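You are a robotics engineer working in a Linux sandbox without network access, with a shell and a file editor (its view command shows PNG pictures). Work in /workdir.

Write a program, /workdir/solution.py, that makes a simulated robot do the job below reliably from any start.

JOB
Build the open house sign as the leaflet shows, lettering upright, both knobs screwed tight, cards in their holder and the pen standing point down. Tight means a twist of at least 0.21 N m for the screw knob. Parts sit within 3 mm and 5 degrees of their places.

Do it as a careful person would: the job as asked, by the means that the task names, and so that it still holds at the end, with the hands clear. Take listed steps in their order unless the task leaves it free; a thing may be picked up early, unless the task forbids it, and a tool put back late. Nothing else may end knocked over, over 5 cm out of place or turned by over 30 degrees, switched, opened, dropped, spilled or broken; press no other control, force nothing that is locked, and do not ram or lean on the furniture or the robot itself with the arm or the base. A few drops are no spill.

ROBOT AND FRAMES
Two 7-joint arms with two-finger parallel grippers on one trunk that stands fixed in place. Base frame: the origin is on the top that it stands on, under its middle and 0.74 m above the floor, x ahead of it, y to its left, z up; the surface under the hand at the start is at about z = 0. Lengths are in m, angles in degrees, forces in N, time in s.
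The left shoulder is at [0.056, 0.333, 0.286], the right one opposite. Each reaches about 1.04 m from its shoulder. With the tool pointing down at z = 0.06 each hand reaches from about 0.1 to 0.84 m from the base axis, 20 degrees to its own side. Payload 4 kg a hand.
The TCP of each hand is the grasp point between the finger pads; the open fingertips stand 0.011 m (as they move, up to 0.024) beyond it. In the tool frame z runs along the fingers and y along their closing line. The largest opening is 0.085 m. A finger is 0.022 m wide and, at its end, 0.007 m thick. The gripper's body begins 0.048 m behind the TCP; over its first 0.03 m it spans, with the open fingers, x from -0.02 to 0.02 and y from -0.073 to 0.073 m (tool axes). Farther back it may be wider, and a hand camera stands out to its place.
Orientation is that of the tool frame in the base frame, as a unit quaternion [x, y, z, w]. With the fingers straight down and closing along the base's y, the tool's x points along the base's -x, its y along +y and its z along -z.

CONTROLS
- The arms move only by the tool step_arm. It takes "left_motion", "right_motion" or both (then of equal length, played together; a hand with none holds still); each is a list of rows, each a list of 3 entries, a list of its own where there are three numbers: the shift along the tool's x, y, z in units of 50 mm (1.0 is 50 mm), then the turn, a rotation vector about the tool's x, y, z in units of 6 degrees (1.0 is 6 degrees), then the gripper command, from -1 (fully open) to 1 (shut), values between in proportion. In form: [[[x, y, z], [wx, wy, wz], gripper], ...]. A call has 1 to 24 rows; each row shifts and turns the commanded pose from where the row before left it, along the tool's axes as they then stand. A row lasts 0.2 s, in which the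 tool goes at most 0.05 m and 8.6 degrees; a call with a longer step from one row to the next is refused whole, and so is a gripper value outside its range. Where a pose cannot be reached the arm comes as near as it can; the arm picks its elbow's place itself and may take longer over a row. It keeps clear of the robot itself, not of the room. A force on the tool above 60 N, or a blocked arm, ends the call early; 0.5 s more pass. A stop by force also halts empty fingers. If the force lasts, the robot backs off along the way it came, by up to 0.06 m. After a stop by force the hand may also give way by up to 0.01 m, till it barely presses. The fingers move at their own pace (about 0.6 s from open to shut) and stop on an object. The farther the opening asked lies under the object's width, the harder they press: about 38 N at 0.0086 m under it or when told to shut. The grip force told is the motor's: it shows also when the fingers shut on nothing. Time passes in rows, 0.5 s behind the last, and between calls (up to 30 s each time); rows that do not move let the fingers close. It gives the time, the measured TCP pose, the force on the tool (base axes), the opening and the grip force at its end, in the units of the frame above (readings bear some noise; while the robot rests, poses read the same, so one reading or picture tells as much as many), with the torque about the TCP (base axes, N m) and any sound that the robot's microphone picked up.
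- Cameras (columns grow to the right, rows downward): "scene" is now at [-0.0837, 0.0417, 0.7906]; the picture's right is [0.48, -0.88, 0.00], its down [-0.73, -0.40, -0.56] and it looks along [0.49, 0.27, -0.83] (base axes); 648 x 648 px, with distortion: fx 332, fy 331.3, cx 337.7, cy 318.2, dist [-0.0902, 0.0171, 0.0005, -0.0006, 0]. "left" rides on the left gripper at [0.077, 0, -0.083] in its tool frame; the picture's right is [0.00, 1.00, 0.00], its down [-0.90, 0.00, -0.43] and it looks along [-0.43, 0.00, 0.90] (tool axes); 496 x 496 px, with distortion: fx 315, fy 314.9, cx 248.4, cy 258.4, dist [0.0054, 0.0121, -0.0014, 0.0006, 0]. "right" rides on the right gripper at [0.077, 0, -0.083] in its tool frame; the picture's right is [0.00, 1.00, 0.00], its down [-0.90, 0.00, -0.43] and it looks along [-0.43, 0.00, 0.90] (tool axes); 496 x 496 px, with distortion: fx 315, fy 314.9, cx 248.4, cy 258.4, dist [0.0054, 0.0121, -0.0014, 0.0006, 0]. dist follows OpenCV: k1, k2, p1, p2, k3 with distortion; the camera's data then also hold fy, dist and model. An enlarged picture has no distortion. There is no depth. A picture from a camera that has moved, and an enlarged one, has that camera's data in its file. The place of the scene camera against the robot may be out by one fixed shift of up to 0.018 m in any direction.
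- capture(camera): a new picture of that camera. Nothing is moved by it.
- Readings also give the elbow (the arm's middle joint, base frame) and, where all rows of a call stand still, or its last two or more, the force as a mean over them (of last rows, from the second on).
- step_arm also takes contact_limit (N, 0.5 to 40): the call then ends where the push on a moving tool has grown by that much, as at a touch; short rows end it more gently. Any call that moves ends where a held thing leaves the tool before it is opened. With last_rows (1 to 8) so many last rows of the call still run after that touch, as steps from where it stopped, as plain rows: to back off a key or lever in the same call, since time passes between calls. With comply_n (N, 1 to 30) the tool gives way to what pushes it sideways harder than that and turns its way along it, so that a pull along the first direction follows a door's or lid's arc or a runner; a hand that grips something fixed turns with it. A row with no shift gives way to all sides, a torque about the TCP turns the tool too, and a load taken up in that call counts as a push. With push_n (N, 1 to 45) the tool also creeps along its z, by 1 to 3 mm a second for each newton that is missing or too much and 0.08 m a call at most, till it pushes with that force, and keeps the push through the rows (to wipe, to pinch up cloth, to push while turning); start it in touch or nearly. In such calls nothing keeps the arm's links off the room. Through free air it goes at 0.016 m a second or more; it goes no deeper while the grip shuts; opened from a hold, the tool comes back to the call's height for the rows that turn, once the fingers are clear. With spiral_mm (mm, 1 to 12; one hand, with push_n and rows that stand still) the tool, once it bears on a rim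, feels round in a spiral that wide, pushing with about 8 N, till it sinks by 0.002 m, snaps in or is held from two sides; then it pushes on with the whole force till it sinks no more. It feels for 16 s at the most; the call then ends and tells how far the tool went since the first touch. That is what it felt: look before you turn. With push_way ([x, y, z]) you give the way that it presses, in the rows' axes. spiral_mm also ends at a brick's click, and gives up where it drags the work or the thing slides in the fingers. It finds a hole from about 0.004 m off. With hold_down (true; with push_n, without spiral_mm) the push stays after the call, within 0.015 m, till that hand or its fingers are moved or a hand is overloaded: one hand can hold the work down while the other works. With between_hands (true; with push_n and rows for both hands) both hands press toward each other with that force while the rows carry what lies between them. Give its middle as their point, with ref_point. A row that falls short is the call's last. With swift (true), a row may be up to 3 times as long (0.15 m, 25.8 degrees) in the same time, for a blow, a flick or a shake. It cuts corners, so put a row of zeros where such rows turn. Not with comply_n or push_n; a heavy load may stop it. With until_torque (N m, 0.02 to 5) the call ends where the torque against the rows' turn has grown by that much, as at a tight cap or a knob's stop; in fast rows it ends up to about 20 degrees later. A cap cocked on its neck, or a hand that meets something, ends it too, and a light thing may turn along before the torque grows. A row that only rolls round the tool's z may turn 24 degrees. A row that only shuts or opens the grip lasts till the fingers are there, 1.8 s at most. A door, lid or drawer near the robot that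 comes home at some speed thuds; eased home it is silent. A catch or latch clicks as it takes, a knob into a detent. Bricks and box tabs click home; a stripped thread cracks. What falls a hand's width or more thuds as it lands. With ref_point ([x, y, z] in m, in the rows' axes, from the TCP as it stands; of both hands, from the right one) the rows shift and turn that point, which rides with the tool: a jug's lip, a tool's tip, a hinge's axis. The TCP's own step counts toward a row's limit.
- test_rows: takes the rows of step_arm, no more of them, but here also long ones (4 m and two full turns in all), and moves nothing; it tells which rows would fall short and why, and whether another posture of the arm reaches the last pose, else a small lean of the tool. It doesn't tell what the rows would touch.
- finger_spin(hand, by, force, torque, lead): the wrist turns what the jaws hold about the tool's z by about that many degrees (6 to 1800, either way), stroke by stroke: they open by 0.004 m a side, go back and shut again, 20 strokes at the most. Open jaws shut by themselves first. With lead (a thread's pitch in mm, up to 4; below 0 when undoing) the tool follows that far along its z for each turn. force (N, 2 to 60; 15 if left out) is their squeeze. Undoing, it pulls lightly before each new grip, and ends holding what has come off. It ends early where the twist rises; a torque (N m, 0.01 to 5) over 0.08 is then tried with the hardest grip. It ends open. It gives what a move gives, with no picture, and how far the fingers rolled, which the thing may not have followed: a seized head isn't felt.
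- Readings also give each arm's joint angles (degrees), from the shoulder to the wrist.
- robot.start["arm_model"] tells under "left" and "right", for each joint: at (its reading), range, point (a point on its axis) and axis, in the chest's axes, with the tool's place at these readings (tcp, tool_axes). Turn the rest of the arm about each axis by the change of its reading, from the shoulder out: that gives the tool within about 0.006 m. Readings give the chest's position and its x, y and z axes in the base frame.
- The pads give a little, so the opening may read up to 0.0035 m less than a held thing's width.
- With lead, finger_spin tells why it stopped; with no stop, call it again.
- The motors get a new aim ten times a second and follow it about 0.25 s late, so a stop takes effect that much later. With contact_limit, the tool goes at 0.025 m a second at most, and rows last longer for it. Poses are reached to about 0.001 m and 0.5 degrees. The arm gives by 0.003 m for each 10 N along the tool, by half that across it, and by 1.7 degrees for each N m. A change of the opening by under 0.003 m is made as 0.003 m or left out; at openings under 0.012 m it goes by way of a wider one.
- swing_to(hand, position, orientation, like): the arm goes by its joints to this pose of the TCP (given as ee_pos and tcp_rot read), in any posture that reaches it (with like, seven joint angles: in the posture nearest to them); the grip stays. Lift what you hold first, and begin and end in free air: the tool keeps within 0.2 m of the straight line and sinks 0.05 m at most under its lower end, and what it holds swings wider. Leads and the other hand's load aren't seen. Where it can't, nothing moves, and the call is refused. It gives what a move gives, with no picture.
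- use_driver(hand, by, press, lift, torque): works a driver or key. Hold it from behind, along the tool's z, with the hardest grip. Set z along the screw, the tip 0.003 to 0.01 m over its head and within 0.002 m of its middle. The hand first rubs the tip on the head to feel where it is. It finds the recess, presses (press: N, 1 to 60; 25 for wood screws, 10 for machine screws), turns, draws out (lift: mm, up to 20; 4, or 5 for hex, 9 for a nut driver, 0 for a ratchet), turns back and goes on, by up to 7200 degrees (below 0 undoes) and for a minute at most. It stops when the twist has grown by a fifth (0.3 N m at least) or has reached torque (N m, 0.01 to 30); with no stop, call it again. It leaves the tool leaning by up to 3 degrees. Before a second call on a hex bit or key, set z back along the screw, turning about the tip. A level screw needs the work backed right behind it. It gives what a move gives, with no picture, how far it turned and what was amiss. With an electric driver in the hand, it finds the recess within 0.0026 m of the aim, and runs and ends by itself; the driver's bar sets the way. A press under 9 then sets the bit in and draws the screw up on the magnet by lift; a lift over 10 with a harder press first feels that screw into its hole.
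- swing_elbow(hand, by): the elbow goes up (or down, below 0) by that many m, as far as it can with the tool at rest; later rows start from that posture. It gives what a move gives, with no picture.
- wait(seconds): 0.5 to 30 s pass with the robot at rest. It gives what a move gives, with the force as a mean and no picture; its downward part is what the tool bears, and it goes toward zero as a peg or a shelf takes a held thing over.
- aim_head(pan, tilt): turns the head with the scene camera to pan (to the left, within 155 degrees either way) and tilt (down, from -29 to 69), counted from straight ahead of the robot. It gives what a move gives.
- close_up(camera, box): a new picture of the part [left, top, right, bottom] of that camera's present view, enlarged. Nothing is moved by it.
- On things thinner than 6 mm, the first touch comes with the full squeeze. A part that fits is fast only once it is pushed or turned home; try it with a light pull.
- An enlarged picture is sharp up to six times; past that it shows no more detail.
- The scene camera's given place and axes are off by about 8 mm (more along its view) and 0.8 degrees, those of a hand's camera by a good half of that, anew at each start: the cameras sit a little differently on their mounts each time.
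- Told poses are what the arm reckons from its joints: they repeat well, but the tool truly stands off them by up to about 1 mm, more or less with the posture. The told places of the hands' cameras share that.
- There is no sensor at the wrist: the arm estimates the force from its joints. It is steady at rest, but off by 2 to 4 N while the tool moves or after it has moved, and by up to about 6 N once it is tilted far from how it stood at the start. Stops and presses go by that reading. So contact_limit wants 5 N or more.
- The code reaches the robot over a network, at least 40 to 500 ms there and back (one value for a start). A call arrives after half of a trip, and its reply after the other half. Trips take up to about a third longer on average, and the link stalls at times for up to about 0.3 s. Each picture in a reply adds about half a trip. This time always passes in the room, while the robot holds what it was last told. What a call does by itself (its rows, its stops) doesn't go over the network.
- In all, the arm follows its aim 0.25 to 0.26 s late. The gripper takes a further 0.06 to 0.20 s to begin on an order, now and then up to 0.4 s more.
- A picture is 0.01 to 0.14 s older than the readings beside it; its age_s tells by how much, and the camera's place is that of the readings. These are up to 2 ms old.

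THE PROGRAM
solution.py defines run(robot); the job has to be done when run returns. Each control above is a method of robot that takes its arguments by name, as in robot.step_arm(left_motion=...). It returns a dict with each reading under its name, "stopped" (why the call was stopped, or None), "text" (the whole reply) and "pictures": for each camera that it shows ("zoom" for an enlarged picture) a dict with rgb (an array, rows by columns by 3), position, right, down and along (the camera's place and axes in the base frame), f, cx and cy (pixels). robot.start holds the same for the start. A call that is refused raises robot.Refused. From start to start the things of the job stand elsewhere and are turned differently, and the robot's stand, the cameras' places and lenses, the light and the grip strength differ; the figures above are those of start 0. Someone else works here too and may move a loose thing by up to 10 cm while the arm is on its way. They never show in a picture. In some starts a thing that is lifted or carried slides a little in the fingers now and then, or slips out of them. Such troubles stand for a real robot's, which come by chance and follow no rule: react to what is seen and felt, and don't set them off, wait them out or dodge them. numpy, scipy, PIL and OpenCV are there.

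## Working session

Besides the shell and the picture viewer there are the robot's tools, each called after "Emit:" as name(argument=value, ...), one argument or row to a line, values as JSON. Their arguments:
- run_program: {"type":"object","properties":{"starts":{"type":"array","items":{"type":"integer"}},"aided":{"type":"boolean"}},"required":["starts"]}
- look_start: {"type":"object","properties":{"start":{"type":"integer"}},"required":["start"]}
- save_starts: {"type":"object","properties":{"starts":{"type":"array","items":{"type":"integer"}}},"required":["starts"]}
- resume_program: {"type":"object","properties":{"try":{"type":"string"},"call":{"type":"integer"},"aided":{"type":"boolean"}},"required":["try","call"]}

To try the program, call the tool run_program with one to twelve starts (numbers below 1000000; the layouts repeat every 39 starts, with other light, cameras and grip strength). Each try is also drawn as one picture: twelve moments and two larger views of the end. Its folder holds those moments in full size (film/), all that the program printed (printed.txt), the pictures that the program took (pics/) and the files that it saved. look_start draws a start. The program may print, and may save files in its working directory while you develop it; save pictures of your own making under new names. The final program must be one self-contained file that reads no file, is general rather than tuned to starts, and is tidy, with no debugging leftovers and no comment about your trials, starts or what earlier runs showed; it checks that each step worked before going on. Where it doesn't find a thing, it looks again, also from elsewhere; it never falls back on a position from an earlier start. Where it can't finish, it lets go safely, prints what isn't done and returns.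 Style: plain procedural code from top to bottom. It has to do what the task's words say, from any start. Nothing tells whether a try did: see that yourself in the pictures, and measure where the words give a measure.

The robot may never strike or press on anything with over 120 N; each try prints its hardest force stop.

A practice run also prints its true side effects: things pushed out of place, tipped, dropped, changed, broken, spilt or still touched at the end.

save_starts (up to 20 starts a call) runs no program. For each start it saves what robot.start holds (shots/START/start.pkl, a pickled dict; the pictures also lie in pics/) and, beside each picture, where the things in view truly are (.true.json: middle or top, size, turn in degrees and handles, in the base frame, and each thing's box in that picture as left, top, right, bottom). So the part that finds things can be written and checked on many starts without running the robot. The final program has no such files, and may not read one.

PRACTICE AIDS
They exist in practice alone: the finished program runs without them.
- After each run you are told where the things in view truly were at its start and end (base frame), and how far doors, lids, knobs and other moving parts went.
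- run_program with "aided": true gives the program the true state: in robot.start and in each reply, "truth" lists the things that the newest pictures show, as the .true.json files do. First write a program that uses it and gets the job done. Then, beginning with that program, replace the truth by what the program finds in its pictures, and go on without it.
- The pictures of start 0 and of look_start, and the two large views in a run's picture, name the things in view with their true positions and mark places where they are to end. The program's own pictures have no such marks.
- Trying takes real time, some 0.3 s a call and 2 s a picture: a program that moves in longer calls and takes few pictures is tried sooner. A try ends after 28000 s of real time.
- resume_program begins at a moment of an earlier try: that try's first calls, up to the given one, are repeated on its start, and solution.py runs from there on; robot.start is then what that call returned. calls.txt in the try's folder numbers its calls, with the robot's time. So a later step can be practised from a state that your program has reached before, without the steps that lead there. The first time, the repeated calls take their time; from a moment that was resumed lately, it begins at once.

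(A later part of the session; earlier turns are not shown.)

Emit:
run_program(
  starts=[90,106,120,121,122,123,124,125,126,128,130,131],
  aided=true,
)

```text
start 90: the program ran to its end; ended at 902 s after 488 calls; force stops 0; side effects: none; picture: runs/027_start90/film.png
truly, at the start (base frame, m): grooved post middle [0.455, 0.64, 0.101], turned -90.0 degrees; grooved post middle [0.455, 0.55, 0.101], turned 90.0 degrees; green sign strip middle [0.325, 0.595, 0.023], turned -90.0 degrees; red sign panel middle [0.39, 0.595, 0.051], turned -90.0 degrees; blue sign strip middle [0.26, 0.595, 0.023], turned -90.0 degrees; cap rail middle [0.43, 0.34, 0.025], turned -90.0 degrees; card holder middle [0.194, 0.027, 0.019], turned 130.0 degrees; business card pack middle [0.427, 0.022, 0.034], turned -107.0 degrees; guest pen middle [0.425, 0.105, 0.072], turned -90.0 degrees; screw knob middle [0.177, 0.187, 0.015], turned 75.0 degrees; screw knob middle [0.517, 0.403, 0.018], turned 29.0 degrees; sign parts board middle [0.355, 0.34, 0.017], turned -90.0 degrees; sign base middle [0.295, 0.34, 0.021], turned -90.0 degrees; sign leaflet middle [0.65, 0.369, 0.133], turned -88.0 degrees; studio microphone middle [0.45, -0.238, 0.069], turned -90.0 degrees; white lead middle [0.362, -0.253, 0.003]
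truly, at the end (base frame, m): grooved post middle [0.455, 0.55, 0.101], turned 90.0 degrees; green sign strip middle [0.325, 0.595, 0.023], turned -90.0 degrees; red sign panel middle [0.39, 0.595, 0.051], turned -90.0 degrees; blue sign strip middle [0.26, 0.595, 0.023], turned -90.0 degrees; cap rail middle [0.43, 0.34, 0.025], turned -90.0 degrees; card holder middle [0.265, 0.38, 0.041], turned 90.0 degrees; business card pack middle [0.265, 0.38, 0.057], turned -90.0 degrees; guest pen middle [0.266, 0.265, 0.08], turned -100.0 degrees; screw knob middle [0.177, 0.187, 0.015], turned 75.0 degrees; screw knob middle [0.517, 0.403, 0.018], turned 29.0 degrees; wiring chart middle [0.678, -0.55, 0.188], turned -90.0 degrees; sign base middle [0.295, 0.34, 0.021], turned -90.0 degrees; sign parts board middle [0.355, 0.34, 0.017], turned -90.0 degrees; desk camera middle [0.45, -0.363, 0.051], turned -90.0 degrees

start 106: the program ran to its end; ended at 967 s after 499 calls; force stops 0; side effects: none; picture: runs/027_start106/film.png
truly, at the start (base frame, m): grooved post middle [0.405, 0.64, 0.101], turned -90.0 degrees; grooved post middle [0.405, 0.55, 0.101], turned 90.0 degrees; green sign strip middle [0.275, 0.595, 0.023], turned -90.0 degrees; red sign panel middle [0.34, 0.595, 0.051], turned -90.0 degrees; blue sign strip middle [0.21, 0.595, 0.023], turned -90.0 degrees; cap rail middle [0.38, 0.34, 0.025], turned -90.0 degrees; card holder middle [0.034, 0.11, 0.014], turned 21.0 degrees; business card pack middle [0.433, 0.08, 0.034], turned -105.0 degrees; guest pen middle [0.375, 0.105, 0.072], turned -90.0 degrees; screw knob middle [0.235, 0.134, 0.023], turned -177.0 degrees; screw knob middle [0.498, 0.205, 0.015],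 turned 14.0 degrees; sign leaflet middle [0.607, 0.256, 0.133], turned -91.0 degrees; studio microphone middle [0.4, -0.238, 0.069], turned -90.0 degrees; sign base middle [0.245, 0.34, 0.021], turned -90.0 degrees; sign parts board middle [0.305, 0.34, 0.017], turned -90.0 degrees; white lead middle [0.312, -0.253, 0.003]
truly, at the end (base frame, m): grooved post middle [0.28, 0.438, 0.109], turned -90.0 degrees; grooved post middle [0.28, 0.242, 0.109], turned 90.0 degrees; green sign strip middle [0.279, 0.341, 0.049], turned -90.0 degrees; red sign panel middle [0.279, 0.339, 0.107], turned -90.0 degrees; blue sign strip middle [0.239, 0.578, 0.011], turned -87.0 degrees; cap rail middle [0.383, 0.34, 0.025], turned -87.0 degrees; card holder middle [0.215, 0.38, 0.041], turned 90.0 degrees; business card pack middle [0.214, 0.38, 0.057], turned 90.0 degrees; guest pen middle [0.214, 0.265, 0.08], turned 12.0 degrees; screw knob middle [0.234, 0.132, 0.023], turned -126.0 degrees; wiring chart middle [0.628, -0.55, 0.188], turned -90.0 degrees; sign base middle [0.245, 0.34, 0.021], turned -90.0 degrees; sign parts board middle [0.305, 0.34, 0.017], turned -90.0 degrees; desk camera middle [0.4, -0.363, 0.051], turned -90.0 degrees

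start 120: the program ran to its end; ended at 637 s after 296 calls; force stops 0; side effects: none; picture: runs/027_start120/film.png
truly, at the start (base frame, m): grooved post middle [0.455, 0.64, 0.101], turned -90.0 degrees; grooved post middle [0.455, 0.55, 0.101], turned 90.0 degrees; green sign strip middle [0.325, 0.595, 0.023], turned -90.0 degrees; red sign panel middle [0.39, 0.595, 0.051], turned -90.0 degrees; blue sign strip middle [0.26, 0.595, 0.023], turned -90.0 degrees; cap rail middle [0.43, 0.34, 0.025], turned -90.0 degrees; card holder middle [0.277, 0.015, 0.022], turned -126.0 degrees; business card pack middle [0.447, 0.035, 0.034], turned 104.0 degrees; guest pen middle [0.425, 0.105, 0.072], turned -90.0 degrees; screw knob middle [0.188, 0.127, 0.015], turned -44.0 degrees; screw knob middle [0.482, 0.233, 0.023], turned -170.0 degrees; sign base middle [0.295, 0.34, 0.021], turned -90.0 degrees; sign parts board middle [0.355, 0.34, 0.017], turned -90.0 degrees; studio microphone middle [0.45, -0.238, 0.069], turned -90.0 degrees; white lead middle [0.362, -0.253, 0.003]; blue lead middle [0.296, -0.253, 0.003]
truly, at the end (base frame, m): grooved post middle [0.399, 0.812, 0.01], turned 82.0 degrees; grooved post middle [0.455, 0.55, 0.101], turned 90.0 degrees; green sign strip middle [0.325, 0.595, 0.023], turned -90.0 degrees; red sign panel middle [0.39, 0.595, 0.051], turned -90.0 degrees; blue sign strip middle [0.26, 0.595, 0.023], turned -90.0 degrees; cap rail middle [0.43, 0.34, 0.025], turned -90.0 degrees; card holder middle [0.264, 0.379, 0.041], turned -90.0 degrees; business card pack middle [0.263, 0.379, 0.057], turned -90.0 degrees; guest pen middle [0.265, 0.265, 0.08], turned -88.0 degrees; screw knob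 middle [0.188, 0.127, 0.015], turned -44.0 degrees; screw knob middle [0.48, 0.232, 0.023], turned -151.0 degrees; wiring chart middle [0.678, -0.55, 0.188], turned -90.0 degrees; sign base middle [0.295, 0.34, 0.021], turned -90.0 degrees; sign parts board middle [0.355, 0.34, 0.017], turned -90.0 degrees; desk camera middle [0.45, -0.363, 0.051], turned -90.0 degrees

start 121: the program ran to its end; ended at 911 s after 548 calls; force stops 0; side effects: none; picture: runs/027_start121/film.png
truly, at the start (base frame, m): grooved post middle [0.455, 0.64, 0.101], turned -90.0 degrees; grooved post middle [0.455, 0.55, 0.101], turned 90.0 degrees; green sign strip middle [0.325, 0.595, 0.023], turned -90.0 degrees; red sign panel middle [0.39, 0.595, 0.051], turned -90.0 degrees; blue sign strip middle [0.26, 0.595, 0.023], turned -90.0 degrees; cap rail middle [0.43, 0.34, 0.025], turned -90.0 degrees; card holder middle [0.238, 0.043, 0.022], turned -131.0 degrees; business card pack middle [0.466, 0.027, 0.034], turned -49.0 degrees; guest pen middle [0.425, 0.105, 0.072], turned -90.0 degrees; screw knob middle [0.172, 0.173, 0.015], turned 166.0 degrees; screw knob middle [0.476, 0.182, 0.023], turned -132.0 degrees; sign leaflet middle [0.635, 0.248, 0.133], turned -94.0 degrees; studio microphone middle [0.45, -0.238, 0.069], turned -90.0 degrees; sign base middle [0.295, 0.34, 0.021], turned -90.0 degrees; white lead middle [0.362, -0.253, 0.003]; blue lead middle [0.296, -0.253, 0.003]
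truly, at the end (base frame, m): grooved post middle [0.33, 0.438, 0.109], turned -90.0 degrees; grooved post middle [0.33, 0.242, 0.109], turned 90.0 degrees; green sign strip middle [0.33, 0.339, 0.049], turned -90.0 degrees; red sign panel middle [0.329, 0.339, 0.107], turned -90.0 degrees; blue sign strip middle [0.291, 0.6, 0.011], turned -90.0 degrees; cap rail middle [0.43, 0.34, 0.025], turned -90.0 degrees; card holder middle [0.264, 0.38, 0.041], turned -90.0 degrees; business card pack middle [0.263, 0.38, 0.057], turned 90.0 degrees; guest pen middle [0.264, 0.265, 0.08], turned -83.0 degrees; screw knob middle [0.172, 0.173, 0.015], turned 166.0 degrees; screw knob middle [0.476, 0.182, 0.023], turned -132.0 degrees; wiring chart middle [0.678, -0.55, 0.188], turned -90.0 degrees; sign base middle [0.295, 0.34, 0.021], turned -90.0 degrees; sign parts board middle [0.355, 0.34, 0.017], turned -90.0 degrees; desk camera middle [0.45, -0.363, 0.051], turned -90.0 degrees

start 122: the program ran to its end; ended at 855 s after 499 calls; force stops 0; side effects: none; picture: runs/027_start122/film.png
truly, at the start (base frame, m): grooved post middle [0.455, 0.64, 0.101], turned -90.0 degrees; grooved post middle [0.455, 0.55, 0.101], turned 90.0 degrees; green sign strip middle [0.325, 0.595, 0.023], turned -90.0 degrees; red sign panel middle [0.39, 0.595, 0.051], turned -90.0 degrees; blue sign strip middle [0.26, 0.595, 0.023], turned -90.0 degrees; cap rail middle [0.43, 0.34, 0.025], turned -90.0 degrees; card holder middle [0.205, -0.006, 0.021], turned 154.0 degrees; business card pack middle [0.49, 0.096, 0.034], turned 113.0 degrees; guest pen middle [0.425, 0.105, 0.072], turned -90.0 degrees; screw knob middle [0.173, 0.218, 0.015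], turned -104.0 degrees; screw knob middle [0.428, 0.148, 0.023], turned -156.0 degrees; sign parts board middle [0.355, 0.34, 0.017], turned -90.0 degrees; studio microphone middle [0.45, -0.238, 0.069], turned -90.0 degrees; sign base middle [0.295, 0.34, 0.021], turned -90.0 degrees; white lead middle [0.362, -0.253, 0.003]; blue lead middle [0.296, -0.253, 0.003]
truly, at the end (base frame, m): grooved post middle [0.33, 0.438, 0.109], turned -90.0 degrees; grooved post middle [0.33, 0.242, 0.109], turned 90.0 degrees; green sign strip middle [0.329, 0.34, 0.049], turned -90.0 degrees; red sign panel middle [0.329, 0.339, 0.107], turned -90.0 degrees; blue sign strip middle [0.329, 0.34, 0.165], turned -90.0 degrees; cap rail middle [0.329, 0.34, 0.187], turned -90.0 degrees; card holder middle [0.265, 0.379, 0.041], turned -90.0 degrees; business card pack middle [0.264, 0.38, 0.057], turned 90.0 degrees; guest pen middle [0.265, 0.265, 0.08], turned -39.0 degrees; screw knob middle [0.173, 0.218, 0.015], turned -104.0 degrees; screw knob middle [0.427, 0.146, 0.023], turned -110.0 degrees; wiring chart middle [0.678, -0.55, 0.188], turned -90.0 degrees; sign base middle [0.295, 0.34, 0.021], turned -90.0 degrees; sign parts board middle [0.355, 0.34, 0.017], turned -90.0 degrees; desk camera middle [0.45, -0.363, 0.051], turned -90.0 degrees; white plug middle [0.379, -0.372, 0.006], turned -180.0 degrees

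start 123: the program ran to its end; ended at 829 s after 509 calls; force stops 0; side effects: none; picture: runs/027_start123/film.png
truly, at the start (base frame, m): grooved post middle [0.455, 0.74, 0.101], turned -90.0 degrees; grooved post middle [0.455, 0.65, 0.101], turned 90.0 degrees; green sign strip middle [0.325, 0.695, 0.023], turned -90.0 degrees; red sign panel middle [0.39, 0.695, 0.051], turned -90.0 degrees; blue sign strip middle [0.26, 0.695, 0.023], turned -90.0 degrees; cap rail middle [0.43, 0.44, 0.025], turned -90.0 degrees; card holder middle [0.231, 0.179, 0.022], turned -108.0 degrees; business card pack middle [0.39, 0.129, 0.034], turned 49.0 degrees; guest pen middle [0.425, 0.205, 0.072], turned -90.0 degrees; screw knob middle [0.305, 0.167, 0.023], turned 175.0 degrees; screw knob middle [0.386, 0.238, 0.023], turned 146.0 degrees; studio microphone middle [0.45, -0.138, 0.069], turned -90.0 degrees; white lead middle [0.362, -0.153, 0.003]; blue lead middle [0.296, -0.153, 0.003]; red lead middle [0.23, -0.153, 0.003]; desk camera middle [0.45, -0.263, 0.051], turned -90.0 degrees
truly, at the end (base frame, m): grooved post middle [0.33, 0.538, 0.109], turned -90.0 degrees; grooved post middle [0.33, 0.342, 0.109], turned 90.0 degrees; green sign strip middle [0.33, 0.44, 0.049], turned -90.0 degrees; red sign panel middle [0.329, 0.44, 0.107], turned -90.0 degrees; blue sign strip middle [0.33, 0.44, 0.165], turned -90.0 degrees; cap rail middle [0.33, 0.441, 0.187], turned -90.0 degrees; card holder middle [0.264, 0.48, 0.041], turned 90.0 degrees; business card pack middle [0.263, 0.481, 0.057], turned -90.0 degrees; guest pen middle [0.265, 0.365, 0.08], turned -39.0 degrees; screw knob middle [0.303, 0.166, 0.023], turned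 -170.0 degrees; screw knob middle [0.385, 0.239, 0.023], turned 127.0 degrees; wiring chart middle [0.679, -0.45, 0.188], turned -90.0 degrees; sign base middle [0.295, 0.44, 0.021], turned -90.0 degrees; sign parts board middle [0.355, 0.44, 0.017], turned -90.0 degrees

start 124: the program ran to its end; ended at 771 s after 487 calls; force stops 0; side effects: none; picture: runs/027_start124/film.png
truly, at the start (base frame, m): grooved post middle [0.455, 0.69, 0.101], turned -90.0 degrees; grooved post middle [0.455, 0.6, 0.101], turned 90.0 degrees; green sign strip middle [0.325, 0.645, 0.023], turned -90.0 degrees; red sign panel middle [0.39, 0.645, 0.051], turned -90.0 degrees; blue sign strip middle [0.26, 0.645, 0.023], turned -90.0 degrees; cap rail middle [0.43, 0.39, 0.025], turned -90.0 degrees; card holder middle [0.207, 0.004, 0.014], turned 148.0 degrees; business card pack middle [0.34, 0.105, 0.034], turned -90.0 degrees; guest pen middle [0.425, 0.155, 0.072], turned -90.0 degrees; screw knob middle [0.229, 0.169, 0.023], turned -148.0 degrees; screw knob middle [0.44, 0.237, 0.023], turned 60.0 degrees; studio microphone middle [0.45, -0.188, 0.069], turned -90.0 degrees; sign leaflet middle [0.614, 0.402, 0.133], turned -91.0 degrees; white lead middle [0.362, -0.203, 0.003]; sign base middle [0.295, 0.39, 0.021], turned -90.0 degrees; blue lead middle [0.296, -0.203, 0.003]
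truly, at the end (base frame, m): grooved post middle [0.33, 0.488, 0.109], turned -90.0 degrees; grooved post middle [0.33, 0.292, 0.109], turned 90.0 degrees; green sign strip middle [0.329, 0.389, 0.049], turned -90.0 degrees; red sign panel middle [0.329, 0.39, 0.107], turned -90.0 degrees; blue sign strip middle [0.33, 0.389, 0.165], turned -90.0 degrees; cap rail middle [0.331, 0.39, 0.187], turned -90.0 degrees; card holder middle [0.264, 0.43, 0.041], turned -90.0 degrees; business card pack middle [0.265, 0.43, 0.057], turned 90.0 degrees; guest pen middle [0.265, 0.315, 0.08], turned -98.0 degrees; screw knob middle [0.227, 0.168, 0.023], turned -135.0 degrees; screw knob middle [0.44, 0.239, 0.023], turned 89.0 degrees; wiring chart middle [0.679, -0.5, 0.188], turned -90.0 degrees; sign base middle [0.295, 0.39, 0.021], turned -90.0 degrees; sign parts board middle [0.355, 0.39, 0.017], turned -90.0 degrees

start 125: the program ran to its end; ended at 670 s after 380 calls; force stops 0; side effects: none; picture: runs/027_start125/film.png
truly, at the start (base frame, m): grooved post middle [0.455, 0.64, 0.101], turned -90.0 degrees; grooved post middle [0.455, 0.55, 0.101], turned 90.0 degrees; green sign strip middle [0.325, 0.595, 0.023], turned -90.0 degrees; red sign panel middle [0.39, 0.595, 0.051], turned -90.0 degrees; blue sign strip middle [0.26, 0.595, 0.023], turned -90.0 degrees; cap rail middle [0.43, 0.34, 0.025], turned -90.0 degrees; card holder middle [0.225, 0.022, 0.022], turned 16.0 degrees; business card pack middle [0.452, 0.038, 0.034], turned -23.0 degrees; guest pen middle [0.425, 0.105, 0.072], turned -90.0 degrees; screw knob middle [0.238, 0.15, 0.023], turned -167.0 degrees; screw knob middle [0.362, 0.162, 0.023],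 turned -107.0 degrees; sign leaflet middle [0.631, 0.375, 0.133], turned -84.0 degrees; sign parts board middle [0.355, 0.34, 0.017], turned -90.0 degrees; sign base middle [0.295, 0.34, 0.021], turned -90.0 degrees; studio microphone middle [0.45, -0.238, 0.069], turned -90.0 degrees
truly, at the end (base frame, m): grooved post middle [0.33, 0.438, 0.109], turned -90.0 degrees; grooved post middle [0.33, 0.242, 0.109], turned 90.0 degrees; green sign strip middle [0.33, 0.339, 0.049], turned -90.0 degrees; red sign panel middle [0.461, 0.52, 0.026], turned -86.0 degrees; blue sign strip middle [0.26, 0.595, 0.023], turned -90.0 degrees; cap rail middle [0.427, 0.339, 0.025], turned -87.0 degrees; card holder middle [0.265, 0.38, 0.041], turned 90.0 degrees; business card pack middle [0.265, 0.379, 0.057], turned -90.0 degrees; guest pen middle [0.265, 0.265, 0.08], turned -87.0 degrees; screw knob middle [0.238, 0.15, 0.023], turned -167.0 degrees; screw knob middle [0.362, 0.162, 0.023], turned -107.0 degrees; wiring chart middle [0.679, -0.55, 0.188], turned -90.0 degrees; sign base middle [0.295, 0.34, 0.021], turned -90.0 degrees; sign parts board middle [0.355, 0.34, 0.017], turned -90.0 degrees

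start 126: the program ran to its end; ended at 1160 s after 617 calls; force stops 0; side effects: none; picture: runs/027_start126/film.png
truly, at the start (base frame, m): grooved post middle [0.455, 0.69, 0.101], turned -90.0 degrees; grooved post middle [0.455, 0.6, 0.101], turned 90.0 degrees; green sign strip middle [0.325, 0.645, 0.023], turned -90.0 degrees; red sign panel middle [0.39, 0.645, 0.051], turned -90.0 degrees; blue sign strip middle [0.26, 0.645, 0.023], turned -90.0 degrees; cap rail middle [0.43, 0.39, 0.025], turned -90.0 degrees; card holder middle [0.205, 0.074, 0.021], turned -42.0 degrees; business card pack middle [0.37, 0.087, 0.034], turned 102.0 degrees; guest pen middle [0.425, 0.155, 0.072], turned -90.0 degrees; screw knob middle [0.173, 0.276, 0.015], turned -16.0 degrees; screw knob middle [0.542, 0.342, 0.015], turned -179.0 degrees; sign base middle [0.295, 0.39, 0.021], turned -90.0 degrees; sign parts board middle [0.355, 0.39, 0.017], turned -90.0 degrees; studio microphone middle [0.45, -0.188, 0.069], turned -90.0 degrees; white lead middle [0.362, -0.203, 0.003]; blue lead middle [0.296, -0.203, 0.003]
truly, at the end (base frame, m): grooved post middle [0.33, 0.488, 0.109], turned -90.0 degrees; grooved post middle [0.331, 0.293, 0.109], turned 88.0 degrees; green sign strip middle [0.331, 0.391, 0.049], turned -90.0 degrees; red sign panel middle [0.331, 0.391, 0.107], turned -90.0 degrees; blue sign strip middle [0.332, 0.392, 0.165], turned 90.0 degrees; cap rail middle [0.366, 0.384, 0.169], turned -110.0 degrees; card holder middle [0.265, 0.43, 0.041], turned 90.0 degrees; business card pack middle [0.265, 0.431, 0.057], turned -90.0 degrees; guest pen middle [0.266, 0.316, 0.08], turned -42.0 degrees; screw knob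 middle [0.173, 0.276, 0.015], turned -16.0 degrees; screw knob middle [0.542, 0.342, 0.015], turned -179.0 degrees; wiring chart middle [0.679, -0.5, 0.188], turned -90.0 degrees; sign base middle [0.295, 0.39, 0.021], turned -90.0 degrees; sign parts board middle [0.355, 0.39, 0.017], turned -90.0 degrees; desk camera middle [0.45, -0.313, 0.051], turned -90.0 degrees

start 128: the program ran to its end; ended at 994 s after 538 calls; force stops 0; side effects: none; picture: runs/027_start128/film.png
truly, at the start (base frame, m): grooved post middle [0.455, 0.69, 0.101], turned -90.0 degrees; grooved post middle [0.455, 0.6, 0.101], turned 90.0 degrees; green sign strip middle [0.325, 0.645, 0.023], turned -90.0 degrees; red sign panel middle [0.39, 0.645, 0.051], turned -90.0 degrees; blue sign strip middle [0.26, 0.645, 0.023], turned -90.0 degrees; cap rail middle [0.43, 0.39, 0.025], turned -90.0 degrees; card holder middle [0.209, -0.008, 0.014], turned 171.0 degrees; business card pack middle [0.378, 0.164, 0.034], turned 94.0 degrees; guest pen middle [0.425, 0.155, 0.072], turned -90.0 degrees; screw knob middle [0.154, 0.274, 0.015], turned 41.0 degrees; screw knob middle [0.474, 0.303, 0.023], turned 171.0 degrees; sign parts board middle [0.355, 0.39, 0.017], turned -90.0 degrees; sign base middle [0.295, 0.39, 0.021], turned -90.0 degrees; studio microphone middle [0.45, -0.188, 0.069], turned -90.0 degrees; white lead middle [0.362, -0.203, 0.003]; blue lead middle [0.296, -0.203, 0.003]
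truly, at the end (base frame, m): grooved post middle [0.33, 0.287, 0.109], turned 0.0 degrees; grooved post middle [0.33, 0.492, 0.109], turned -90.0 degrees; green sign strip middle [0.33, 0.392, 0.071], turned -90.0 degrees; red sign panel middle [0.39, 0.645, 0.051], turned -90.0 degrees; blue sign strip middle [0.26, 0.645, 0.023], turned -90.0 degrees; cap rail middle [0.411, 0.39, 0.021], turned -109.0 degrees; card holder middle [0.265, 0.43, 0.041], turned -90.0 degrees; business card pack middle [0.264, 0.43, 0.057], turned 90.0 degrees; guest pen middle [0.265, 0.315, 0.08], turned -93.0 degrees; screw knob middle [0.154, 0.274, 0.015], turned 41.0 degrees; screw knob middle [0.548, 0.323, 0.015], turned 179.0 degrees; wiring chart middle [0.679, -0.5, 0.188], turned -90.0 degrees; sign base middle [0.295, 0.39, 0.021], turned -90.0 degrees; sign parts board middle [0.355, 0.39, 0.017], turned -90.0 degrees; desk camera middle [0.45, -0.313, 0.051], turned -90.0 degrees

start 130: the program ran to its end; ended at 1385 s after 835 calls; force stops 0; side effects: none; picture: runs/027_start130/film.png
truly, at the start (base frame, m): grooved post middle [0.455, 0.64, 0.101], turned -90.0 degrees; grooved post middle [0.455, 0.55, 0.101], turned 90.0 degrees; green sign strip middle [0.325, 0.595, 0.023], turned -90.0 degrees; red sign panel middle [0.39, 0.595, 0.051], turned -90.0 degrees; blue sign strip middle [0.26, 0.595, 0.023], turned -90.0 degrees; cap rail middle [0.43, 0.34, 0.025], turned -90.0 degrees; card holder middle [0.222, 0.007, 0.022], turned -37.0 degrees; business card pack middle [0.472, 0.023, 0.034], turned 83.0 degrees; guest pen middle [0.425, 0.105, 0.072], turned -90.0 degrees; screw knob middle [0.302, 0.112, 0.023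], turned 27.0 degrees; screw knob middle [0.48, 0.242, 0.023], turned -158.0 degrees; sign base middle [0.295, 0.34, 0.021], turned -90.0 degrees; sign leaflet middle [0.649, 0.372, 0.133], turned -94.0 degrees; studio microphone middle [0.45, -0.238, 0.069], turned -90.0 degrees; sign parts board middle [0.355, 0.34, 0.017], turned -90.0 degrees; white lead middle [0.362, -0.253, 0.003]
truly, at the end (base frame, m): grooved post middle [0.455, 0.649, 0.102], turned -90.0 degrees; grooved post middle [0.454, 0.594, 0.093], turned -85.0 degrees; green sign strip middle [0.325, 0.595, 0.023], turned -90.0 degrees; red sign panel middle [0.388, 0.596, 0.051], turned -90.0 degrees; blue sign strip middle [0.26, 0.595, 0.023], turned -90.0 degrees; cap rail middle [0.425, 0.34, 0.025], turned -95.0 degrees; card holder middle [0.222, 0.007, 0.022], turned -37.0 degrees; business card pack middle [0.472, 0.023, 0.034], turned 83.0 degrees; guest pen middle [0.425, 0.105, 0.072], turned -90.0 degrees; screw knob middle [0.407, 0.02, 0.027], turned -140.0 degrees; screw knob middle [0.457, 0.18, 0.027], turned -55.0 degrees; wiring chart middle [0.678, -0.55, 0.188], turned -90.0 degrees; desk camera middle [0.45, -0.363, 0.051], turned -90.0 degrees

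start 131: the program ran to its end; ended at 793 s after 402 calls; force stops 0; side effects: none; picture: runs/027_start131/film.png
truly, at the start (base frame, m): grooved post middle [0.455, 0.74, 0.101], turned -90.0 degrees; grooved post middle [0.455, 0.65, 0.101], turned 90.0 degrees; green sign strip middle [0.325, 0.695, 0.023], turned -90.0 degrees; red sign panel middle [0.39, 0.695, 0.051], turned -90.0 degrees; blue sign strip middle [0.26, 0.695, 0.023], turned -90.0 degrees; cap rail middle [0.43, 0.44, 0.025], turned -90.0 degrees; card holder middle [0.238, 0.167, 0.022], turned -12.0 degrees; business card pack middle [0.424, 0.087, 0.034], turned -152.0 degrees; guest pen middle [0.425, 0.205, 0.072], turned -90.0 degrees; screw knob middle [0.178, 0.263, 0.015], turned 1.0 degrees; screw knob middle [0.474, 0.318, 0.023], turned -130.0 degrees; sign parts board middle [0.355, 0.44, 0.017], turned -90.0 degrees; sign base middle [0.295, 0.44, 0.021], turned -90.0 degrees; sign leaflet middle [0.637, 0.477, 0.133], turned -92.0 degrees; studio microphone middle [0.45, -0.138, 0.069], turned -90.0 degrees; white lead middle [0.362, -0.153, 0.003]
truly, at the end (base frame, m): grooved post middle [0.33, 0.538, 0.109], turned -90.0 degrees; grooved post middle [0.33, 0.342, 0.109], turned 90.0 degrees; green sign strip middle [0.361, 0.662, 0.011], turned -88.0 degrees; red sign panel middle [0.39, 0.695, 0.051], turned -90.0 degrees; blue sign strip middle [0.26, 0.695, 0.023], turned -90.0 degrees; cap rail middle [0.43, 0.44, 0.025], turned -90.0 degrees; card holder middle [0.265, 0.481, 0.041], turned 90.0 degrees; business card pack middle [0.266, 0.482, 0.057], turned 90.0 degrees; guest pen middle [0.265, 0.365, 0.08], turned -81.0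 degrees; screw knob middle [0.178, 0.263, 0.015], turned 1.0 degrees; screw knob middle [0.474, 0.318, 0.023], turned -130.0 degrees; wiring chart middle [0.679, -0.45, 0.188], turned -90.0 degrees; sign base middle [0.295, 0.44, 0.021], turned -90.0 degrees; sign parts board middle [0.355, 0.44, 0.017], turned -90.0 degrees
```

```bash
cd /workdir && cat drops.txt && python sm.py 27
```

```text
(lambda K:{
90:{'skip':K,'green strip':[9],'holder':[4],'pen':[3]},
106:{'skip':K,'blue strip':[8],'cards':[5],'pen':[8]},
120:{'skip':K,'first post':[4],'green strip':[6],'rail':[8]},
121:{'skip':K,'second post':[8],'blue strip':[5],'holder':[8],'cards':[8]},
122:{'skip':K,'first post':[9],'green strip':[11],'pen':[5]},
123:{'skip':K,'second post':[3],'blue strip':[10],'rail':[4],'cards':[3]},
124:{'skip':K,'red panel':[6],'holder':[2],'pen':[6]},
125:{'skip':K,'red panel':[9],'cards':[6]},
126:{'skip':K,'green strip':[4],'blue strip':[7],'pen':[10]},
128:{'skip':K,'first post':[6],'second post':[11],'rail':[10],'holder':[6]},
130:{'skip':['holder','cards','pen'],'first knob':[5,24],'second knob':[26]},
131:{'skip':K,'green strip':[8],'blue strip':[12],'cards':[10]},
})(['first knob','second knob'])
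027_start130 ['833 1384.7 END cpu 305 pics 217'] picks 13 lowerings 37 (no truth)
     76 179.4 stop: step_arm stopped in row 3 (left hand): the held thing left the tool; the commanded pose is now the measured one F [-1.6, -0.2, -3.1] w
     77 181.9 TROUBLE in move : the arm was stopped: stopped in row 3 (left hand): the held thing left the tool; the commanded pose is now the measured on
     96 211.9 TEST DROP first knob [0.3037, 0.117, 0.0838] 0.0
     97 216.0 TROUBLE in move : the arm was stopped: dropped for a test
    118 247.8 TEST DROP first knob [0.2625, 0.0534, 0.0964] 0.0
    119 255.7 TROUBLE in move : the arm was stopped: dropped for a test
    169 335.1 stop: step_arm stopped in row 1 (left hand): the held thing left the tool; the commanded pose is now the measured one F [-1.5, -1.6, -0.7] w
    ... 16 more
    832 1380.8 STOPPED first post there is no way to grip the first post
027_start126 ['615 1158.7 END cpu 178 pics 162'] picks 14 lowerings 21 BAD cap rail 40mm 20deg; screw knob 251mm 90deg; screw knob 323mm 90deg worst 2.8mm 2deg
    144 292.9 TEST DROP green strip [0.325, 0.6398, 0.1991] 0.0
    145 297.5 TROUBLE in move : the arm was stopped: dropped for a test
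    242 472.5 TEST DROP blue strip [0.2608, 0.646, 0.268] 0.0
    243 477.7 TROUBLE in move : the arm was stopped: dropped for a test
    344 688.8 TROUBLE in put : the blue strip does not go in
    553 1041.8 TEST DROP pen [0.3539, 0.2546, 0.3499] 0.0
    554 1046.6 TROUBLE in move : the arm was stopped: dropped for a test
027_start122 ['497 854.7 END cpu 159 pics 135'] picks 13 lowerings 11 BAD screw knob 232mm 90deg; screw knob 333mm 90deg worst 1.4mm 0deg
     85 193.1 TEST DROP first post [0.406, 0.5271, 0.3544] 0.0
     86 197.3 TROUBLE in move : the arm was stopped: dropped for a test
    177 334.8 TEST DROP green strip [0.3536, 0.4453, 0.2727] 0.0
    178 339.2 TROUBLE in move : the arm was stopped: dropped for a test
    463 797.7 TEST DROP pen [0.4243, 0.1038, 0.3055] 0.0
    464 802.1 TROUBLE in move : the arm was stopped: dropped for a test
027_start131 ['400 791.4 END cpu 151 pics 108'] picks 8 lowerings 7 BAD green sign strip 227mm 90deg; red sign panel 268mm 0deg; blue sign strip 300mm 0deg; cap rail 190mm 0deg worst 2.2mm 0deg
    147 296.0 TEST DROP green strip [0.3466, 0.6237, 0.2714] 0.0
    148 300.3 TROUBLE in move : the arm was stopped: dropped for a test
    157 310.7 TROUBLE in plan_move : there is no way to grip the green strip
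    157 310.7 drag green strip (0.361 0.662 0.038 lean 0 cam 180) [ -5.99 159.89 0. ]
    191 387.4 TROUBLE in plan_move : there is no way to grip the green strip
    191 387.4 drag green strip (0.360 0.662 0.038 lean 0 cam 180) [ -5.99 159.89 0. ]
    210 428.5 TROUBLE in plan_move : there is no way to grip the green strip
    ... 5 more
    298 596.6 TROUBLE in move : the arm was stopped: dropped for a test
027_start125 ['378 669.2 END cpu 173 pics 102'] picks 8 lowerings 6 BAD red sign panel 237mm 89deg; blue sign strip 300mm 0deg; cap rail 188mm 3deg; screw knob 206mm 90deg worst 1.0mm 0deg
    188 330.8 TEST DROP red panel [0.3943, 0.4949, 0.3152] 0.0
    189 334.5 TROUBLE in move : the arm was stopped: dropped for a test
    198 343.4 TROUBLE in plan_move : there is no way to grip the red panel
    198 343.4 drag red panel (0.448 0.514 0.058 lean 0 cam -105) [25. -0.13 0. ]
    209 374.1 TROUBLE in plan_move : there is no way to grip the red panel
    209 374.1 drag red panel (0.476 0.567 0.058 lean 20 cam 75) [-9.79 49.03 0. ]
    229 414.8 TROUBLE in plan_move : there is no way to grip the red panel
    ... 5 more
    311 570.7 TROUBLE in move : the arm was stopped: dropped for a test
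027_start128 ['536 993.8 END cpu 216 pics 135'] picks 12 lowerings 12 BAD grooved post 5mm 90deg; grooved post 4mm 3deg; green sign strip 22mm 14deg; red sign panel 268mm 0deg worst 1.0mm 0deg
     84 175.5 TEST DROP first post [0.4462, 0.464, 0.2192] 0.0
     85 179.8 TROUBLE in move : the arm was stopped: dropped for a test
    156 308.3 TEST DROP second post [0.4726, 0.5831, 0.2196] 0.0
    157 313.6 TROUBLE in move : the arm was stopped: dropped for a test
    279 573.9 TROUBLE in put : the green strip has slid too far in the fingers
    327 649.7 TROUBLE in put : the green strip has slid too far in the fingers
    373 712.0 TROUBLE in put : the green strip has slid too far in the fingers
    ... 3 more
    402 775.7 TROUBLE in move : the arm was stopped: dropped for a test
027_start120 ['294 636.0 END cpu 184 pics 81'] picks 4 lowerings 3 BAD grooved post 332mm 0deg; grooved post 168mm 0deg; green sign strip 256mm 0deg; red sign panel 268mm 0deg worst 2.2mm 0deg
     85 194.3 TEST DROP first post [0.4554, 0.6393, 0.3168] 0.0
     86 198.5 TROUBLE in move : the arm was stopped: dropped for a test
     95 207.8 TROUBLE in plan_move : there is no way to grip the first post
     95 207.8 drag first post (0.418 0.739 0.052 lean 0 cam 180) [24.49 -5. 0. ]
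    113 258.0 TROUBLE in plan_move : there is no way to grip the first post
    113 258.0 drag first post (0.421 0.739 0.049 lean 0 cam 180) [17.41 17.95 0. ]
    134 314.8 TROUBLE in plan_move : there is no way to grip the first post
    ... 5 more
    205 502.0 STOPPED first post there is no way to grip the first post
027_start90 ['486 901.5 END cpu 220 pics 133'] picks 9 lowerings 11 BAD grooved post 332mm 0deg; grooved post 168mm 0deg; green sign strip 256mm 0deg; red sign panel 268mm 0deg worst 1.0mm 0deg
     84 191.9 stop: step_arm stopped in row 5 (left hand): the held thing left the tool; the commanded pose is now the measured one F [-2.1, 0.0, 1.4] w 0
     84 191.9 SOUND ['thud']
     85 194.6 TROUBLE in move : the arm was stopped: stopped in row 5 (left hand): the held thing left the tool; the commanded pose is now the measured on
    105 228.0 TROUBLE in plan_move : there is no way to grip the first post
    105 228.0 drag first post (0.421 0.657 0.052 lean 0 cam -0) [ -0.99 160. 0. ]
    140 311.2 TROUBLE in plan_move : there is no way to grip the first post
    140 311.2 drag first post (0.421 0.657 0.052 lean 0 cam -0) [ 0.59 160. 0. ]
    ... 10 more
    452 849.1 TROUBLE in move : the arm was stopped: dropped for a test
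027_start123 ['507 829.0 END cpu 148 pics 131'] picks 14 lowerings 13 BAD screw knob 220mm 90deg; screw knob 357mm 90deg worst 2.2mm 0deg
    112 217.4 TEST DROP second post [0.4551, 0.7397, 0.2551] 0.0
    113 221.2 TROUBLE in move : the arm was stopped: dropped for a test
    241 402.7 TEST DROP blue strip [0.3201, 0.5798, 0.272] 0.0
    242 406.7 TROUBLE in move : the arm was stopped: dropped for a test
    353 570.4 TEST DROP rail [0.4297, 0.452, 0.1845] 0.0
    354 574.4 TROUBLE in move : the arm was stopped: dropped for a test
    433 701.1 TEST DROP cards [0.3583, 0.0929, 0.1797] 0.0
    434 705.0 TROUBLE in move : the arm was stopped: dropped for a test
027_start106 ['497 966.3 END cpu 170 pics 129'] picks 12 lowerings 10 BAD blue sign strip 286mm 90deg; cap rail 191mm 3deg; screw knob 222mm 90deg; screw knob 362mm 90deg worst 1.4mm 0deg
    241 473.3 TEST DROP blue strip [0.2492, 0.5464, 0.2694] 0.0
    242 477.6 TROUBLE in move : the arm was stopped: dropped for a test
    251 488.4 TROUBLE in plan_move : there is no way to grip the blue strip
    251 488.4 drag blue strip (0.239 0.576 0.041 lean 20 cam 105) [ 7.59 -23.82 0. ]
    261 513.9 TROUBLE in plan_move : there is no way to grip the blue strip
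    261 513.9 drag blue strip (0.238 0.631 0.041 lean 20 cam -30) [-2.32 49.95 0. ]
    279 555.1 TROUBLE in plan_move : there is no way to grip the blue strip
    ... 9 more
    441 867.2 TROUBLE in move : the arm was stopped: dropped for a test
027_start121 ['546 910.3 END cpu 193 pics 141'] picks 14 lowerings 10 BAD blue sign strip 305mm 90deg; cap rail 190mm 0deg; screw knob 245mm 90deg; screw knob 349mm 90deg worst 2.0mm 0deg
    117 221.6 TEST DROP second post [0.3896, 0.5028, 0.2638] 0.0
    118 225.8 TROUBLE in move : the arm was stopped: dropped for a test
    246 402.8 TEST DROP blue strip [0.2589, 0.5947, 0.2318] 0.0
    247 407.3 TROUBLE in move : the arm was stopped: dropped for a test
    257 416.9 TROUBLE in plan_move : there is no way to grip the blue strip
    257 416.9 drag blue strip (0.290 0.600 0.038 lean 0 cam 180) [ 6.47 -24.15 0. ]
    269 444.6 TROUBLE in plan_move : there is no way to grip the blue strip
    ... 11 more
    424 720.5 TROUBLE in move : the arm was stopped: dropped for a test
027_start124 ['485 770.9 END cpu 158 pics 132'] picks 13 lowerings 12 BAD screw knob 223mm 90deg; screw knob 330mm 90deg worst 1.4mm 0deg
    186 326.4 TEST DROP red panel [0.3879, 0.646, 0.3097] 0.0
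    187 330.8 TROUBLE in move : the arm was stopped: dropped for a test
    319 512.3 TEST DROP holder [0.198, 0.0108, 0.0804] 0.0
    320 516.1 TROUBLE in move : the arm was stopped: dropped for a test
    444 709.9 TEST DROP pen [0.4268, 0.1538, 0.3402] 0.0
    445 714.1 TROUBLE in move : the arm was stopped: dropped for a test
```

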